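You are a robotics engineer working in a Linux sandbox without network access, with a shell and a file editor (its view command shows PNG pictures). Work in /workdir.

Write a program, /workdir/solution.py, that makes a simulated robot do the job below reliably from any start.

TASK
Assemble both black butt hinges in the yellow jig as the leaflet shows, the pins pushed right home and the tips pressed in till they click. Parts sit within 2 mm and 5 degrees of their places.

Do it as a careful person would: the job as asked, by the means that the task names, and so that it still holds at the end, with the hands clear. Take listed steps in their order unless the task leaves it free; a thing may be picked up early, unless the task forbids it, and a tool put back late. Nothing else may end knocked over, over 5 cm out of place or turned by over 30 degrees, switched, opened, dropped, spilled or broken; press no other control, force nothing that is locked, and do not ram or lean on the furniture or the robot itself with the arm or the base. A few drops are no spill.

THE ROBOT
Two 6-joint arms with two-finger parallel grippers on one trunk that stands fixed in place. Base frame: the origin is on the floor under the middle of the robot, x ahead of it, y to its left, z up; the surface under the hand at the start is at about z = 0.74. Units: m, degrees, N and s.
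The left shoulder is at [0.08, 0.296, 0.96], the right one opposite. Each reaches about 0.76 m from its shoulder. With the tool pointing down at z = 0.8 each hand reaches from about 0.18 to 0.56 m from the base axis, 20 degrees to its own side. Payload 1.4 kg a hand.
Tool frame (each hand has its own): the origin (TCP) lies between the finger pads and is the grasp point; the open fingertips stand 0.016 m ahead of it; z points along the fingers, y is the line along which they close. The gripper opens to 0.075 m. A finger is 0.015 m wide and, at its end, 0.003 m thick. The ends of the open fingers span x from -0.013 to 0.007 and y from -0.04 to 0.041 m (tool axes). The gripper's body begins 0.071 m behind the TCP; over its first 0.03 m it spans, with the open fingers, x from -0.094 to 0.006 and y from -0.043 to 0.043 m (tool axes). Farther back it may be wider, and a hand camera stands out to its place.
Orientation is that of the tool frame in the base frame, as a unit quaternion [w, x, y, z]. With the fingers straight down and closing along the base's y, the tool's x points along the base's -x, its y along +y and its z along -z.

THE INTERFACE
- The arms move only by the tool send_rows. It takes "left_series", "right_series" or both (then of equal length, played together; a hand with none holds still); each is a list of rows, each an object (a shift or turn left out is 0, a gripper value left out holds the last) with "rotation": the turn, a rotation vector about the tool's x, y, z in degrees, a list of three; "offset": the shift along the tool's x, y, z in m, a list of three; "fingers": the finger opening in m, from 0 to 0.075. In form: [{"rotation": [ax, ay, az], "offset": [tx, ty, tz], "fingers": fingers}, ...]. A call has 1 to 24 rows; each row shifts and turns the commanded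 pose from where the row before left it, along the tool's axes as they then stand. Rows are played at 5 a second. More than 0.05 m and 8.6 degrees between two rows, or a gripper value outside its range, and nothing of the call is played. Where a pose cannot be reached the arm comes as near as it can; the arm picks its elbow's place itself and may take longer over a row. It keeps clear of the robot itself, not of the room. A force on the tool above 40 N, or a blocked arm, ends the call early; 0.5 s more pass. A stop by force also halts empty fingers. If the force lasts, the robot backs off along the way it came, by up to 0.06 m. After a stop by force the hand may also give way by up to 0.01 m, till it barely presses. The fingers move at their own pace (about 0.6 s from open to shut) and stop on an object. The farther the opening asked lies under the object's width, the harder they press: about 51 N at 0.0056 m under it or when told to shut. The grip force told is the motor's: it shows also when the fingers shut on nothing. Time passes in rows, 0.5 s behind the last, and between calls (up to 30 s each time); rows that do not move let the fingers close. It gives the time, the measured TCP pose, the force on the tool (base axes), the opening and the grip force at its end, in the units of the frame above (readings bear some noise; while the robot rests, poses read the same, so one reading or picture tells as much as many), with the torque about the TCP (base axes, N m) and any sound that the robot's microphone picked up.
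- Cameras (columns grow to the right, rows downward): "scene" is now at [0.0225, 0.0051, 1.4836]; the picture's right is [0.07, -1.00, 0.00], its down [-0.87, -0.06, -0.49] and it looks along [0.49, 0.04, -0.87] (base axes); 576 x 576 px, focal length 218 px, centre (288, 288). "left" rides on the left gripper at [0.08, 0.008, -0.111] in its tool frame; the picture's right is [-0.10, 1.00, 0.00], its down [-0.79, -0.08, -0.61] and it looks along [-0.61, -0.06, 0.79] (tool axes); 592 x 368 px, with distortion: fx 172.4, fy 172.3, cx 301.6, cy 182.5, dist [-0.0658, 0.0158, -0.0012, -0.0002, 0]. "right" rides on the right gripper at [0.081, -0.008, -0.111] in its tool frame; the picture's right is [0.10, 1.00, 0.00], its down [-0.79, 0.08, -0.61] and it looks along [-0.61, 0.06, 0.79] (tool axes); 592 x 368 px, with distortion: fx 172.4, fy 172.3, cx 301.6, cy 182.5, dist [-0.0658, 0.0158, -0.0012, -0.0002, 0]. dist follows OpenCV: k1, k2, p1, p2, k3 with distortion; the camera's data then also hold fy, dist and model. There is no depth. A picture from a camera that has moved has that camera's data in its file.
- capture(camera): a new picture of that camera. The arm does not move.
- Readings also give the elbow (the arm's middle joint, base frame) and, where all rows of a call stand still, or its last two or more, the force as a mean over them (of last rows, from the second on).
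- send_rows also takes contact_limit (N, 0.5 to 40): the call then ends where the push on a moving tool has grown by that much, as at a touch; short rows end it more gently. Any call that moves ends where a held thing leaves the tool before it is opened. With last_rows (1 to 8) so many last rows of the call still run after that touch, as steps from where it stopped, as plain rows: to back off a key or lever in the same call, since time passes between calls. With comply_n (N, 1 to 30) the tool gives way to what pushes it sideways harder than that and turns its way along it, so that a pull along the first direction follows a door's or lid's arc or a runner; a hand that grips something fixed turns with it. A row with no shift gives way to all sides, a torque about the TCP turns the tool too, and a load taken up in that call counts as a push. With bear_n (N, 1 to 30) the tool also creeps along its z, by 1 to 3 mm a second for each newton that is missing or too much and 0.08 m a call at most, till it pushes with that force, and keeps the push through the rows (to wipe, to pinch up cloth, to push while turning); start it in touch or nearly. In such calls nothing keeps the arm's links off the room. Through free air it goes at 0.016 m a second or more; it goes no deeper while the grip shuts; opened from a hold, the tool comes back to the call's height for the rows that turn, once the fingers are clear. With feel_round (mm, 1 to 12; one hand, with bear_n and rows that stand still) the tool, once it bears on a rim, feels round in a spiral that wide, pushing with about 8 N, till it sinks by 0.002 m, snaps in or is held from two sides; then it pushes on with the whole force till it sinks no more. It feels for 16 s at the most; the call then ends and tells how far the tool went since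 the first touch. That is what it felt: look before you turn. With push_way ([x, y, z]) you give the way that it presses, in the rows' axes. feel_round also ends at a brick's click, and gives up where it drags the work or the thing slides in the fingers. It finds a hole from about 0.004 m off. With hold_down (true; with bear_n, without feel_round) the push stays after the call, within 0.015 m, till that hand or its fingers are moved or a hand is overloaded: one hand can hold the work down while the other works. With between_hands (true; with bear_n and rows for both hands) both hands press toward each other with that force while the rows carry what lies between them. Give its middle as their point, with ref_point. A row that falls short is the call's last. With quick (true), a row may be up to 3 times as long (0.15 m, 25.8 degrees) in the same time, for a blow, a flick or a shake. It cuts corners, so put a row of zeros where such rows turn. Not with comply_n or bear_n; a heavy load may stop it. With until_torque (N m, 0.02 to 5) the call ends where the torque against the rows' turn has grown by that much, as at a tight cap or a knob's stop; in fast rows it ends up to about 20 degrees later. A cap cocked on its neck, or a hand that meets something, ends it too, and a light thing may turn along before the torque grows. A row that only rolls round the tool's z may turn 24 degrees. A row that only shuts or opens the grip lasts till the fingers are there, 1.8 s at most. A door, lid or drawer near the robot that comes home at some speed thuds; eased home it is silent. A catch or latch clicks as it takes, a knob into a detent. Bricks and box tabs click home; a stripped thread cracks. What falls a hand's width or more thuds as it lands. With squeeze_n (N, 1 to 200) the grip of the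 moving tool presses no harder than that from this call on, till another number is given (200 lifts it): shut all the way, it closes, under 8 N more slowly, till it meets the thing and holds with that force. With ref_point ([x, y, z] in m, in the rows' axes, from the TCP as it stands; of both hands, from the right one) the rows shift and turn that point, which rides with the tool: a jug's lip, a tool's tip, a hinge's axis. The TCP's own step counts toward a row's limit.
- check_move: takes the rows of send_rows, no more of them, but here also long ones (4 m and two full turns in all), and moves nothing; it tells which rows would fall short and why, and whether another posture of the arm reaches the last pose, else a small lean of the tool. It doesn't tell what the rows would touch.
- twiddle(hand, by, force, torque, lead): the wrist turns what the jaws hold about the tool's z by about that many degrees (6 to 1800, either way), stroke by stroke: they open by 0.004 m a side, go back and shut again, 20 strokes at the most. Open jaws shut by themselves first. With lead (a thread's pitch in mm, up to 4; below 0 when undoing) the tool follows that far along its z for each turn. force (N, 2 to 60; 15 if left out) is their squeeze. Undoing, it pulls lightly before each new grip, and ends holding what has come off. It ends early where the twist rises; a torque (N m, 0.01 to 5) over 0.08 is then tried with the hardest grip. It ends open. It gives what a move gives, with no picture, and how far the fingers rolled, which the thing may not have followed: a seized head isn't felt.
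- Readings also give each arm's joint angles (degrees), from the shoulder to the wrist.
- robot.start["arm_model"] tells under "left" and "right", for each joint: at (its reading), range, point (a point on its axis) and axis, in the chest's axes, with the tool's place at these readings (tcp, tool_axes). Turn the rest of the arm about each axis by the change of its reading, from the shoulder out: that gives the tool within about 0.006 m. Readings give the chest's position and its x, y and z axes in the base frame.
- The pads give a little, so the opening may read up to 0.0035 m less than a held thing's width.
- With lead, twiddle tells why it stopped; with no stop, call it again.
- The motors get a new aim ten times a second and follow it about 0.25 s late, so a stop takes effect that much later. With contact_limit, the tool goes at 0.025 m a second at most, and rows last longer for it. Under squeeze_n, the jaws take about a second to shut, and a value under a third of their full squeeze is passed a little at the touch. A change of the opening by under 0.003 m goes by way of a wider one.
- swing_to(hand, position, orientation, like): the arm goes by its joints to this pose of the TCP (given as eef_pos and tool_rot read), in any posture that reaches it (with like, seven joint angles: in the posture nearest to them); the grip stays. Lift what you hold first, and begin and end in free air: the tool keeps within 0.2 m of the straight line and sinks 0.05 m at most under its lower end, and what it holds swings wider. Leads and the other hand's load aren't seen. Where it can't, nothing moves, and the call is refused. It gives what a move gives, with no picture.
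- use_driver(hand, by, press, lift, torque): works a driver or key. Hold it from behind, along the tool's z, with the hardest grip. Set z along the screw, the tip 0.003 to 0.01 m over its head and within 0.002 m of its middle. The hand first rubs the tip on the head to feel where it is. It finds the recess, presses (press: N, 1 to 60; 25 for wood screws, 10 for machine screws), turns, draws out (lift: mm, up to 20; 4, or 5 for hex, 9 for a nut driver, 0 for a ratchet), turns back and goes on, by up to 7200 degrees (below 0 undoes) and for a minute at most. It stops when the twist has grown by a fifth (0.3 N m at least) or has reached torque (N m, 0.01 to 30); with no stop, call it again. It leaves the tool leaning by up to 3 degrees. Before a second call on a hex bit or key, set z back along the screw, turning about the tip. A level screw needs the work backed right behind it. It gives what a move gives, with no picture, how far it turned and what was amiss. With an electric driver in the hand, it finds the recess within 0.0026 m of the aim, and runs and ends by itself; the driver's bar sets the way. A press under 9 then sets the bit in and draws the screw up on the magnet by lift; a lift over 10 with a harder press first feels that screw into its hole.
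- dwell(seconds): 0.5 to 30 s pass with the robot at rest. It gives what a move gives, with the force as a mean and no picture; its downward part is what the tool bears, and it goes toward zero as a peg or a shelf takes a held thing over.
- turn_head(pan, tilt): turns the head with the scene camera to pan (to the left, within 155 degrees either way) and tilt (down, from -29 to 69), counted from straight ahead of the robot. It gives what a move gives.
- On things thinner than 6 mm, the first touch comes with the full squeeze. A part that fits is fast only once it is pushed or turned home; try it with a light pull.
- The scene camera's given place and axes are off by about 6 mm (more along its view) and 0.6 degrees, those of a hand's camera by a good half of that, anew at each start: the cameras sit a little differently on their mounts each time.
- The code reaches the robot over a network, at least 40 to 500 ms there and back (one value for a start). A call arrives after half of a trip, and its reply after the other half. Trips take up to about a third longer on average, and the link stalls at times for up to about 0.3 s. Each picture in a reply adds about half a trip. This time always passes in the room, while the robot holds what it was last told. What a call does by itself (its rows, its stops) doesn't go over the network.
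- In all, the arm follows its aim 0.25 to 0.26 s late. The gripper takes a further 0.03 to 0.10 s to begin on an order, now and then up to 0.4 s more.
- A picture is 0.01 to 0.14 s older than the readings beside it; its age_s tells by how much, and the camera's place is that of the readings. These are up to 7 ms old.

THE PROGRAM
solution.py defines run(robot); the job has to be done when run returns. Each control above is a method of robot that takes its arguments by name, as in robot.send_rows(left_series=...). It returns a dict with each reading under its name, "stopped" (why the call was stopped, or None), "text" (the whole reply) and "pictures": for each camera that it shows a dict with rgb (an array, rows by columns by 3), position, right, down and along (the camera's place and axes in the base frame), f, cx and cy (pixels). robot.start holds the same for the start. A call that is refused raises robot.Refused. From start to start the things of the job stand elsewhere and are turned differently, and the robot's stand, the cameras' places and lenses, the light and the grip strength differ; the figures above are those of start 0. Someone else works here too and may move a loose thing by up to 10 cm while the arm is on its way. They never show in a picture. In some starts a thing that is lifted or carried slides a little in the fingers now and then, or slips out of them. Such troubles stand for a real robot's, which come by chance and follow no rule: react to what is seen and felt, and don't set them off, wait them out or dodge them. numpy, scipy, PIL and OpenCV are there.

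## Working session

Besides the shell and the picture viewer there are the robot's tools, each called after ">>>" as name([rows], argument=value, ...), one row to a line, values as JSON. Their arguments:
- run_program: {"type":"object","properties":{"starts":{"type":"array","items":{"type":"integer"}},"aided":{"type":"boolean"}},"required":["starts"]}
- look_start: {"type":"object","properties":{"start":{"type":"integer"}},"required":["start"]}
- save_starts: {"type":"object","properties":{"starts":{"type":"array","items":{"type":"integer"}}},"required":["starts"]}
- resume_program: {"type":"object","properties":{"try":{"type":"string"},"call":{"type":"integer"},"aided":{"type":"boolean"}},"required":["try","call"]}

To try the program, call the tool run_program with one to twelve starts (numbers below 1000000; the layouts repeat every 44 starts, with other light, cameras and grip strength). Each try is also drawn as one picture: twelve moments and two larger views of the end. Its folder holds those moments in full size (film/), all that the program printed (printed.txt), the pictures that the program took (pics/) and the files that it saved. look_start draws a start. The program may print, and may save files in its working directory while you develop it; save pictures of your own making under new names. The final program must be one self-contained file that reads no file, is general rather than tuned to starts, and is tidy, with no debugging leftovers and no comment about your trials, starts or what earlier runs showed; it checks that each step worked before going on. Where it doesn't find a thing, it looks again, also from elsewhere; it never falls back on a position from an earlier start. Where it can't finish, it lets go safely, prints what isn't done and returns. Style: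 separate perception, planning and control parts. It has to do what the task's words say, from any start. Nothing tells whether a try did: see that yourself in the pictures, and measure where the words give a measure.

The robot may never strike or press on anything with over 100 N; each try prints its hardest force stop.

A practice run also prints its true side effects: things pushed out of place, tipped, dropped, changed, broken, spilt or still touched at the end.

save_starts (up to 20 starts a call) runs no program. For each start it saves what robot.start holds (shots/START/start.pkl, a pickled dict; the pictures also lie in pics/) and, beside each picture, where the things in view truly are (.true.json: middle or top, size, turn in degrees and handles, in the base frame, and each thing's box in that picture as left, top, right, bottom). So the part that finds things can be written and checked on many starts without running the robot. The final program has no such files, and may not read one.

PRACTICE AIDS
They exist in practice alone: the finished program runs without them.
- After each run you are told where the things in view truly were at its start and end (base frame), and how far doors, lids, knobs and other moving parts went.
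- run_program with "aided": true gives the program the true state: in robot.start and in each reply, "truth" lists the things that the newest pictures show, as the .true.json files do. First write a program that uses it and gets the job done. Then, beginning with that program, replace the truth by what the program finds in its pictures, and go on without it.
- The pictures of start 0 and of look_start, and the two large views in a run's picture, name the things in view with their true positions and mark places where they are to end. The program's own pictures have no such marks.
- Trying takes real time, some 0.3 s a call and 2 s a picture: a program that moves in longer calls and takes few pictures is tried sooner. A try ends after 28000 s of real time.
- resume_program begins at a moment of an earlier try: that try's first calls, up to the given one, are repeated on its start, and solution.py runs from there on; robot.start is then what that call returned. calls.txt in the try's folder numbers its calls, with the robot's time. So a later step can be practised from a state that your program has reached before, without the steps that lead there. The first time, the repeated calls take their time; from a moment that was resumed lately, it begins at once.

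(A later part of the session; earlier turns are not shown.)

>>> run_program(starts=[403,406,400,2040,2012,2095,2039,2014,2094,2093,2027,2057], aided=true)

```text
start 403: the program ran to its end; ended at 938 s after 691 calls; force stops 0; side effects: none; picture: runs/035_start403/film.png
truly, at the start (base frame, m): three-knuckle leaf middle [0.597, 0.397, 0.764], turned 8.0 degrees; two-knuckle leaf middle [0.514, 0.397, 0.764], turned 179.0 degrees; button-head pin middle [0.531, -0.302, 0.764], turned 10.0 degrees; three-knuckle leaf middle [0.597, 0.263, 0.764], turned 8.0 degrees; two-knuckle leaf middle [0.514, 0.263, 0.764], turned 179.0 degrees; button-head pin middle [0.579, -0.302, 0.764], turned 10.0 degrees; button tip middle [0.415, 0.296, 0.763], turned 90.0 degrees; button tip middle [0.415, 0.24, 0.763], turned 90.0 degrees
truly, at the end (base frame, m): three-knuckle leaf middle [0.504, 0.03, 0.77], turned 0.0 degrees; two-knuckle leaf middle [0.47, 0.03, 0.77], turned 180.0 degrees; button-head pin middle [0.605, 0.017, 0.77], turned 1.0 degrees; three-knuckle leaf middle [0.625, 0.03, 0.77], turned -12.0 degrees; two-knuckle leaf middle [0.59, 0.03, 0.77], turned 179.0 degrees; button-head pin middle [0.485, 0.017, 0.77], turned 1.0 degrees; button tip middle [0.484, 0.085, 0.771], turned 0.0 degrees; button tip middle [0.604, 0.085, 0.77], turned 179.0 degrees; leaflet middle [0.772, 0.003, 0.873], turned -92.0 degrees
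|3 |2 (s30 l4>20) 3! sway+ |p pt0 pt0 P g-0.3 |t stray noplan <the tip is not where it was> |t none none none stray slid3mm0d@L42 P P P P <the tip does not go into its place> slid4mm0d@L58 |t 5! snap11 P g0.2 0! P g-0.6 |3 |2 (s5 l4>8) 12! sway+ |p pt0 pt-0 pt1 12! P g0.4 |t stray snap10 P g-1.1 |t g-0.6 |t g-1.1 |p g1.0 P g0.3 |p g0.8 P g0.0 <Both hinges are assembled.> calls=691 t=938.1

start 406: the program ran to its end; ended at 520 s after 427 calls; force stops 0; side effects: none; picture: runs/035_start406/film.png
truly, at the start (base frame, m): three-knuckle leaf middle [0.547, 0.297, 0.764], turned 8.0 degrees; two-knuckle leaf middle [0.464, 0.297, 0.764], turned 179.0 degrees; button-head pin middle [0.481, -0.402, 0.764], turned 10.0 degrees; three-knuckle leaf middle [0.547, 0.163, 0.764], turned 8.0 degrees; two-knuckle leaf middle [0.464, 0.163, 0.764], turned 179.0 degrees; button-head pin middle [0.529, -0.402, 0.764], turned 10.0 degrees; button tip middle [0.365, 0.196, 0.763], turned 90.0 degrees; button tip middle [0.365, 0.14, 0.763], turned 90.0 degrees
truly, at the end (base frame, m): three-knuckle leaf middle [0.454, -0.07, 0.77], turned -24.0 degrees; two-knuckle leaf middle [0.42, -0.07, 0.77], turned 179.0 degrees; button-head pin middle [0.555, -0.083, 0.77], turned 1.0 degrees; three-knuckle leaf middle [0.574, -0.07, 0.77], turned 2.0 degrees; two-knuckle leaf middle [0.54, -0.07, 0.77], turned -180.0 degrees; button-head pin middle [0.435, -0.083, 0.77], turned 180.0 degrees; button tip middle [0.434, -0.015, 0.77], turned 100.0 degrees; leaflet middle [0.721, -0.016, 0.873], turned -88.0 degrees
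|3 |2 (s35 l4>16) |p pt0 pt1 P g0.1 |t snap11 P g-0.7 |3 |2 (s10 l4>8) |p slid3mm0d@L64 pt-0 P g0.1 |t snap8 P g-1.4 |t g-0.7 |t g-1.2 |p g0.5 |p g0.6 <Both hinges are assembled.> calls=427 t=520.4

start 400: the program ran to its end; ended at 651 s after 434 calls; force stops 0; side effects: none; picture: runs/035_start400/film.png
truly, at the start (base frame, m): three-knuckle leaf middle [0.497, 0.447, 0.764], turned 8.0 degrees; two-knuckle leaf middle [0.414, 0.447, 0.764], turned 179.0 degrees; button-head pin middle [0.431, -0.252, 0.764], turned 10.0 degrees; three-knuckle leaf middle [0.497, 0.313, 0.764], turned 8.0 degrees; two-knuckle leaf middle [0.414, 0.313, 0.764], turned 179.0 degrees; button-head pin middle [0.479, -0.252, 0.764], turned 10.0 degrees; button tip middle [0.315, 0.346, 0.763], turned 90.0 degrees; button tip middle [0.315, 0.29, 0.763], turned 90.0 degrees
truly, at the end (base frame, m): three-knuckle leaf middle [0.404, 0.08, 0.77], turned 5.0 degrees; two-knuckle leaf middle [0.37, 0.08, 0.77], turned -180.0 degrees; button-head pin middle [0.505, 0.067, 0.77], turned 1.0 degrees; three-knuckle leaf middle [0.524, 0.08, 0.77], turned -7.0 degrees; two-knuckle leaf middle [0.49, 0.08, 0.77], turned 179.0 degrees; button-head pin middle [0.385, 0.067, 0.77], turned 5.0 degrees; button tip middle [0.384, 0.135, 0.77], turned -180.0 degrees; button tip middle [0.504, 0.135, 0.77], turned 6.0 degrees; leaflet middle [0.719, 0.037, 0.873], turned -89.0 degrees
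|3 |2 (s5 l4>4) 14! sway+ |p pt2 pt-0 P g-0.0 |t snap11 P g-1.0 |3 |2 (s0 l-8>-8) 12! sway+ |p pt2 pt0 pt1 P g-0.0 |t snap10 P g-1.1 |t g-1.0 |t g-1.1 |p g1.2 0! P g0.0 |p g0.6 <Both hinges are assembled.> calls=434 t=650.5

start 2040: the program ran to its end; ended at 626 s after 501 calls; force stops 0; side effects: none; picture: runs/035_start2040/film.png
truly, at the start (base frame, m): three-knuckle leaf middle [0.547, 0.347, 0.764], turned 8.0 degrees; two-knuckle leaf middle [0.467, 0.348, 0.764], turned 176.0 degrees; button-head pin middle [0.481, -0.352, 0.764], turned 10.0 degrees; three-knuckle leaf middle [0.547, 0.213, 0.764], turned 8.0 degrees; two-knuckle leaf middle [0.464, 0.213, 0.764], turned 179.0 degrees; button-head pin middle [0.529, -0.352, 0.764], turned 10.0 degrees; button tip middle [0.365, 0.246, 0.763], turned 90.0 degrees; button tip middle [0.365, 0.19, 0.763], turned 90.0 degrees
truly, at the end (base frame, m): three-knuckle leaf middle [0.454, -0.02, 0.77], turned -5.0 degrees; two-knuckle leaf middle [0.42, -0.02, 0.77], turned -178.0 degrees; button-head pin middle [0.555, -0.033, 0.77], turned 0.0 degrees; three-knuckle leaf middle [0.575, -0.02, 0.77], turned 1.0 degrees; two-knuckle leaf middle [0.54, -0.02, 0.77], turned 179.0 degrees; button-head pin middle [0.435, -0.033, 0.77], turned 178.0 degrees; button tip middle [0.434, 0.035, 0.77], turned 11.0 degrees; button tip middle [0.554, 0.035, 0.77], turned -180.0 degrees; leaflet middle [0.765, 0.071, 0.873], turned -93.0 degrees
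|3 |2 (s30 l4>16) 6! sway+ |p pt-1 P g0.5 |t snap11 P g-0.6 |3 |2 (s10 l4>4) 13! sway+ |p pt-0 pt0 P g0.5 |t 5! snap11 P g-0.6 |t g-0.7 |t g-0.6 |p g1.0 -0! P g0.1 |p g1.1 P g0.3 <Both hinges are assembled.> calls=501 t=625.6

start 2012: the program ran to its end; ended at 540 s after 470 calls; force stops 0; side effects: none; picture: runs/035_start2012/film.png
truly, at the start (base frame, m): three-knuckle leaf middle [0.497, 0.347, 0.764], turned 8.0 degrees; two-knuckle leaf middle [0.414, 0.347, 0.764], turned 179.0 degrees; button-head pin middle [0.431, -0.352, 0.764], turned 10.0 degrees; three-knuckle leaf middle [0.497, 0.213, 0.764], turned 8.0 degrees; two-knuckle leaf middle [0.414, 0.213, 0.764], turned 179.0 degrees; button-head pin middle [0.479, -0.352, 0.764], turned 10.0 degrees; button tip middle [0.315, 0.246, 0.763], turned 90.0 degrees; button tip middle [0.315, 0.19, 0.763], turned 90.0 degrees; leaflet middle [0.698, -0.049, 0.873], turned -96.0 degrees
truly, at the end (base frame, m): three-knuckle leaf middle [0.404, -0.02, 0.77], turned 4.0 degrees; two-knuckle leaf middle [0.37, -0.02, 0.77], turned 180.0 degrees; button-head pin middle [0.505, -0.033, 0.77], turned 0.0 degrees; three-knuckle leaf middle [0.524, -0.02, 0.77], turned -13.0 degrees; two-knuckle leaf middle [0.49, -0.02, 0.77], turned 180.0 degrees; button-head pin middle [0.385, -0.033, 0.77], turned 6.0 degrees; button tip middle [0.384, 0.035, 0.77], turned 3.0 degrees; button tip middle [0.504, 0.035, 0.77], turned 150.0 degrees; leaflet middle [0.698, -0.049, 0.873], turned -96.0 degrees
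|3 |2 (s25 l4>8) |p pt-0 P g-0.1 |t 5! snap10 P g-1.1 |3 |2 (s5 l0>0) |p pt-1 pt0 pt-0 pt0 P g-0.0 |t 5! snap10 P g-1.0 |t g-0.9 |t g-0.6 |p g0.8 P g0.0 |p g0.6 <Both hinges are assembled.> calls=470 t=540.0

start 2095: the program ran to its end; ended at 628 s after 482 calls; force stops 0; side effects: none; picture: runs/035_start2095/film.png
truly, at the start (base frame, m): three-knuckle leaf middle [0.497, 0.397, 0.764], turned 8.0 degrees; two-knuckle leaf middle [0.414, 0.397, 0.764], turned 179.0 degrees; button-head pin middle [0.431, -0.302, 0.764], turned 10.0 degrees; three-knuckle leaf middle [0.497, 0.263, 0.764], turned 8.0 degrees; two-knuckle leaf middle [0.414, 0.263, 0.764], turned 179.0 degrees; button-head pin middle [0.479, -0.302, 0.764], turned 10.0 degrees; button tip middle [0.315, 0.296, 0.763], turned 90.0 degrees; button tip middle [0.315, 0.24, 0.763], turned 90.0 degrees; leaflet middle [0.685, 0.031, 0.873], turned -91.0 degrees
truly, at the end (base frame, m): three-knuckle leaf middle [0.405, 0.03, 0.77], turned -1.0 degrees; two-knuckle leaf middle [0.37, 0.03, 0.77], turned -180.0 degrees; button-head pin middle [0.385, 0.017, 0.77], turned -180.0 degrees; three-knuckle leaf middle [0.524, 0.03, 0.77], turned 3.0 degrees; two-knuckle leaf middle [0.49, 0.03, 0.77], turned -180.0 degrees; button-head pin middle [0.505, 0.017, 0.77], turned 4.0 degrees; button tip middle [0.385, 0.086, 0.77], turned 92.0 degrees; button tip middle [0.504, 0.085, 0.77], turned 4.0 degrees; leaflet middle [0.685, 0.031, 0.873], turned -91.0 degrees
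|3 |2 (s10 l4>8) |p <SLIP> |p slid2mm0d@L29 pt2 pt1 P g-0.1 |t snap11 P g-1.4 |3 |2 (s0 l0>0) |p slid3mm0d@L69 pt0 pt0 pt-0 P g0.2 |t snap8 P g-0.8 |t g-1.3 |t g-0.5 |p g0.6 |p g0.8 P g0.2 <Both hinges are assembled.> calls=482 t=627.9

start 2039: the program ran to its end; ended at 575 s after 433 calls; force stops 0; side effects: none; picture: runs/035_start2039/film.png
truly, at the start (base frame, m): three-knuckle leaf middle [0.497, 0.347, 0.764], turned 8.0 degrees; two-knuckle leaf middle [0.414, 0.347, 0.764], turned 179.0 degrees; button-head pin middle [0.431, -0.352, 0.764], turned 10.0 degrees; three-knuckle leaf middle [0.494, 0.213, 0.764], turned 9.0 degrees; two-knuckle leaf middle [0.414, 0.213, 0.764], turned 179.0 degrees; button-head pin middle [0.479, -0.352, 0.764], turned 10.0 degrees; button tip middle [0.315, 0.246, 0.763], turned 90.0 degrees; button tip middle [0.315, 0.19, 0.763], turned 90.0 degrees
truly, at the end (base frame, m): three-knuckle leaf middle [0.405, -0.02, 0.77], turned -5.0 degrees; two-knuckle leaf middle [0.371, -0.02, 0.77], turned 179.0 degrees; button-head pin middle [0.505, -0.033, 0.77], turned 1.0 degrees; three-knuckle leaf middle [0.525, -0.02, 0.77], turned -12.0 degrees; two-knuckle leaf middle [0.49, -0.02, 0.77], turned 180.0 degrees; button-head pin middle [0.385, -0.033, 0.77], turned 0.0 degrees; button tip middle [0.385, 0.036, 0.77], turned 47.0 degrees; button tip middle [0.504, 0.035, 0.77], turned 174.0 degrees; leaflet middle [0.721, -0.036, 0.873], turned -89.0 degrees
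|3 |2 (s20 l4>12) |p pt0 pt-0 pt0 P g-0.5 |t snap10 P g-1.0 |3 |2 (s0 l0>-0) |p pt0 P g-0.6 |t snap9 P g-0.4 |t g-1.0 |t g-0.3 |p g0.2 |p g0.0 <Both hinges are assembled.> calls=433 t=574.9

start 2014: the program ran to its end; ended at 606 s after 420 calls; force stops 0; side effects: none; picture: runs/035_start2014/film.png
truly, at the start (base frame, m): three-knuckle leaf middle [0.447, 0.397, 0.764], turned 8.0 degrees; two-knuckle leaf middle [0.364, 0.397, 0.764], turned 179.0 degrees; button-head pin middle [0.381, -0.302, 0.764], turned 10.0 degrees; three-knuckle leaf middle [0.447, 0.263, 0.764], turned 8.0 degrees; two-knuckle leaf middle [0.364, 0.263, 0.764], turned 179.0 degrees; button-head pin middle [0.429, -0.302, 0.764], turned 10.0 degrees; button tip middle [0.265, 0.296, 0.763], turned 90.0 degrees; button tip middle [0.265, 0.24, 0.763], turned 90.0 degrees; leaflet middle [0.635, 0.031, 0.873], turned -100.0 degrees
truly, at the end (base frame, m): three-knuckle leaf middle [0.354, 0.03, 0.77], turned -8.0 degrees; two-knuckle leaf middle [0.32, 0.03, 0.77], turned 179.0 degrees; button-head pin middle [0.455, 0.017, 0.77], turned 1.0 degrees; three-knuckle leaf middle [0.474, 0.03, 0.77], turned -15.0 degrees; two-knuckle leaf middle [0.44, 0.03, 0.77], turned -179.0 degrees; button-head pin middle [0.335, 0.017, 0.77], turned 3.0 degrees; button tip middle [0.334, 0.086, 0.77], turned 143.0 degrees; button tip middle [0.454, 0.085, 0.77], turned 150.0 degrees; leaflet middle [0.635, 0.031, 0.873], turned -100.0 degrees
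|3 |2 (s5 l0>0) 11! sway+ |p pt1 P g-0.5 |t snap11 P g-1.1 |3 |2 (s0 l0>0) |p P g-0.4 |t snap11 P g-0.6 |t g-1.1 |t g-0.5 |p g0.3 |p g0.3 <Both hinges are assembled.> calls=420 t=605.6

start 2094: the program ran to its end; ended at 910 s after 561 calls; force stops 0; side effects: none; picture: runs/035_start2094/film.png
truly, at the start (base frame, m): three-knuckle leaf middle [0.597, 0.397, 0.764], turned 8.0 degrees; two-knuckle leaf middle [0.514, 0.397, 0.764], turned 179.0 degrees; button-head pin middle [0.531, -0.302, 0.764], turned 10.0 degrees; three-knuckle leaf middle [0.597, 0.263, 0.764], turned 8.0 degrees; two-knuckle leaf middle [0.522, 0.262, 0.764], turned 180.0 degrees; button-head pin middle [0.579, -0.302, 0.764], turned 10.0 degrees; button tip middle [0.415, 0.296, 0.763], turned 90.0 degrees; button tip middle [0.415, 0.24, 0.763], turned 90.0 degrees
truly, at the end (base frame, m): three-knuckle leaf middle [0.505, 0.03, 0.77], turned 1.0 degrees; two-knuckle leaf middle [0.47, 0.03, 0.77], turned 179.0 degrees; button-head pin middle [0.605, 0.017, 0.77], turned 1.0 degrees; three-knuckle leaf middle [0.625, 0.03, 0.77], turned 2.0 degrees; two-knuckle leaf middle [0.59, 0.03, 0.77], turned -178.0 degrees; button-head pin middle [0.485, 0.017, 0.77], turned -180.0 degrees; button tip middle [0.484, 0.086, 0.77], turned 57.0 degrees; button tip middle [0.604, 0.085, 0.77], turned 180.0 degrees; leaflet middle [0.795, -0.007, 0.873], turned -91.0 degrees
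|3 |2 stray (s25 l4>20) slid0mm3d@L17 |p slid3mm0d@L27 pt3 pt-0 89! pt0 P g-0.5 |t 5! snap9 P g-0.7 |3 slid3mm3d@L50 |2 (s5 l4>4) 14! sway+ |p <SLIP> |p stray pt0 P g-1.0 |t 5! snap10 P g-0.1 |t g-0.6 |t g-0.1 |p g0.7 |p g0.9 0! P g-0.3 <Both hinges are assembled.> calls=561 t=910.1

start 2093: the program ran to its end; ended at 642 s after 513 calls; force stops 0; side effects: none; picture: runs/035_start2093/film.png
truly, at the start (base frame, m): three-knuckle leaf middle [0.597, 0.297, 0.764], turned 8.0 degrees; two-knuckle leaf middle [0.514, 0.297, 0.764], turned 179.0 degrees; button-head pin middle [0.531, -0.402, 0.764], turned 10.0 degrees; three-knuckle leaf middle [0.597, 0.163, 0.764], turned 8.0 degrees; two-knuckle leaf middle [0.514, 0.163, 0.764], turned 179.0 degrees; button-head pin middle [0.579, -0.402, 0.764], turned 10.0 degrees; button tip middle [0.415, 0.196, 0.763], turned 90.0 degrees; button tip middle [0.415, 0.14, 0.763], turned 90.0 degrees
truly, at the end (base frame, m): three-knuckle leaf middle [0.504, -0.07, 0.77], turned 10.0 degrees; two-knuckle leaf middle [0.47, -0.07, 0.77], turned -178.0 degrees; button-head pin middle [0.605, -0.083, 0.77], turned 0.0 degrees; three-knuckle leaf middle [0.625, -0.07, 0.77], turned 1.0 degrees; two-knuckle leaf middle [0.59, -0.07, 0.77], turned -179.0 degrees; button-head pin middle [0.485, -0.083, 0.77], turned 179.0 degrees; button tip middle [0.485, -0.014, 0.77], turned 153.0 degrees; button tip middle [0.605, -0.015, 0.77], turned 179.0 degrees; leaflet middle [0.819, -0.137, 0.873], turned -89.0 degrees
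|3 |2 (s40 l8>32) |p pt-1 pt0 P g0.3 |t snap11 P g-0.3 |3 |2 (s25 l4>12) <SLIP> |2 stray (s25 l4>12) slid3mm8d@L61 slid2mm5d@L62 9! sway+ |p pt1 pt-0 P g0.8 P g0.4 |t stray noplan noplan <no grip reaches the one at [ 0.456 -0.002  0.757]> P 4! g0.1 |t g-0.6 |t g0.0 |p g1.0 P g0.5 |p g0.4 <Both hinges are assembled.> calls=513 t=642.5

start 2027: the program ran to its end; ended at 527 s after 399 calls; force stops 0; side effects: none; picture: runs/035_start2027/film.png
truly, at the start (base frame, m): three-knuckle leaf middle [0.497, 0.397, 0.764], turned 8.0 degrees; two-knuckle leaf middle [0.414, 0.397, 0.764], turned 179.0 degrees; button-head pin middle [0.431, -0.302, 0.764], turned 10.0 degrees; three-knuckle leaf middle [0.497, 0.263, 0.764], turned 8.0 degrees; two-knuckle leaf middle [0.414, 0.263, 0.764], turned 179.0 degrees; button-head pin middle [0.479, -0.302, 0.764], turned 10.0 degrees; button tip middle [0.315, 0.296, 0.763], turned 90.0 degrees; button tip middle [0.315, 0.24, 0.763], turned 90.0 degrees; leaflet middle [0.696, 0.025, 0.873], turned -83.0 degrees
truly, at the end (base frame, m): three-knuckle leaf middle [0.405, 0.03, 0.77], turned 5.0 degrees; two-knuckle leaf middle [0.37, 0.03, 0.77], turned -179.0 degrees; button-head pin middle [0.505, 0.017, 0.77], turned 1.0 degrees; three-knuckle leaf middle [0.524, 0.03, 0.77], turned -13.0 degrees; two-knuckle leaf middle [0.49, 0.03, 0.77], turned -180.0 degrees; button-head pin middle [0.385, 0.017, 0.77], turned 180.0 degrees; button tip middle [0.385, 0.086, 0.77], turned 48.0 degrees; button tip middle [0.504, 0.085, 0.77], turned 10.0 degrees; leaflet middle [0.696, 0.025, 0.873], turned -83.0 degrees
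|3 |2 (s10 l4>4) |p pt1 P g-0.3 |t snap11 P g-0.9 |3 |2 (s0 l0>-0) |p pt0 P g-0.3 |t 6! snap11 P g-0.0 |t g-0.9 |t g-0.1 |p g0.4 |p g0.4 <Both hinges are assembled.> calls=399 t=526.9

start 2057: the program ran to its end; ended at 624 s after 459 calls; force stops 0; side effects: none; picture: runs/035_start2057/film.png
truly, at the start (base frame, m): three-knuckle leaf middle [0.597, 0.397, 0.764], turned 8.0 degrees; two-knuckle leaf middle [0.514, 0.397, 0.764], turned 179.0 degrees; button-head pin middle [0.531, -0.302, 0.764], turned 10.0 degrees; three-knuckle leaf middle [0.597, 0.263, 0.764], turned 8.0 degrees; two-knuckle leaf middle [0.514, 0.263, 0.764], turned 179.0 degrees; button-head pin middle [0.579, -0.302, 0.764], turned 10.0 degrees; button tip middle [0.415, 0.296, 0.763], turned 90.0 degrees; button tip middle [0.415, 0.24, 0.763], turned 90.0 degrees
truly, at the end (base frame, m): three-knuckle leaf middle [0.504, 0.03, 0.77], turned -3.0 degrees; two-knuckle leaf middle [0.47, 0.03, 0.77], turned -179.0 degrees; button-head pin middle [0.605, 0.017, 0.77], turned 1.0 degrees; three-knuckle leaf middle [0.625, 0.03, 0.77], turned -15.0 degrees; two-knuckle leaf middle [0.591, 0.03, 0.77], turned -179.0 degrees; button-head pin middle [0.485, 0.017, 0.77], turned 137.0 degrees; button tip middle [0.484, 0.085, 0.77], turned 1.0 degrees; button tip middle [0.605, 0.085, 0.77], turned 179.0 degrees; leaflet middle [0.795, 0.077, 0.873], turned -94.0 degrees
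|3 |2 (s30 l4>20) |p slid3mm0d@L24 pt3 pt-1 pt0 pt0 P g-0.2 |t 5! snap10 P g-0.8 |3 |2 (s5 l4>8) |p pt1 pt0 P g0.1 |t snap10 P g-1.3 |t g-0.9 |t g-1.3 |p g0.6 |p g0.9 P g0.1 <Both hinges are assembled.> calls=459 t=623.4
```

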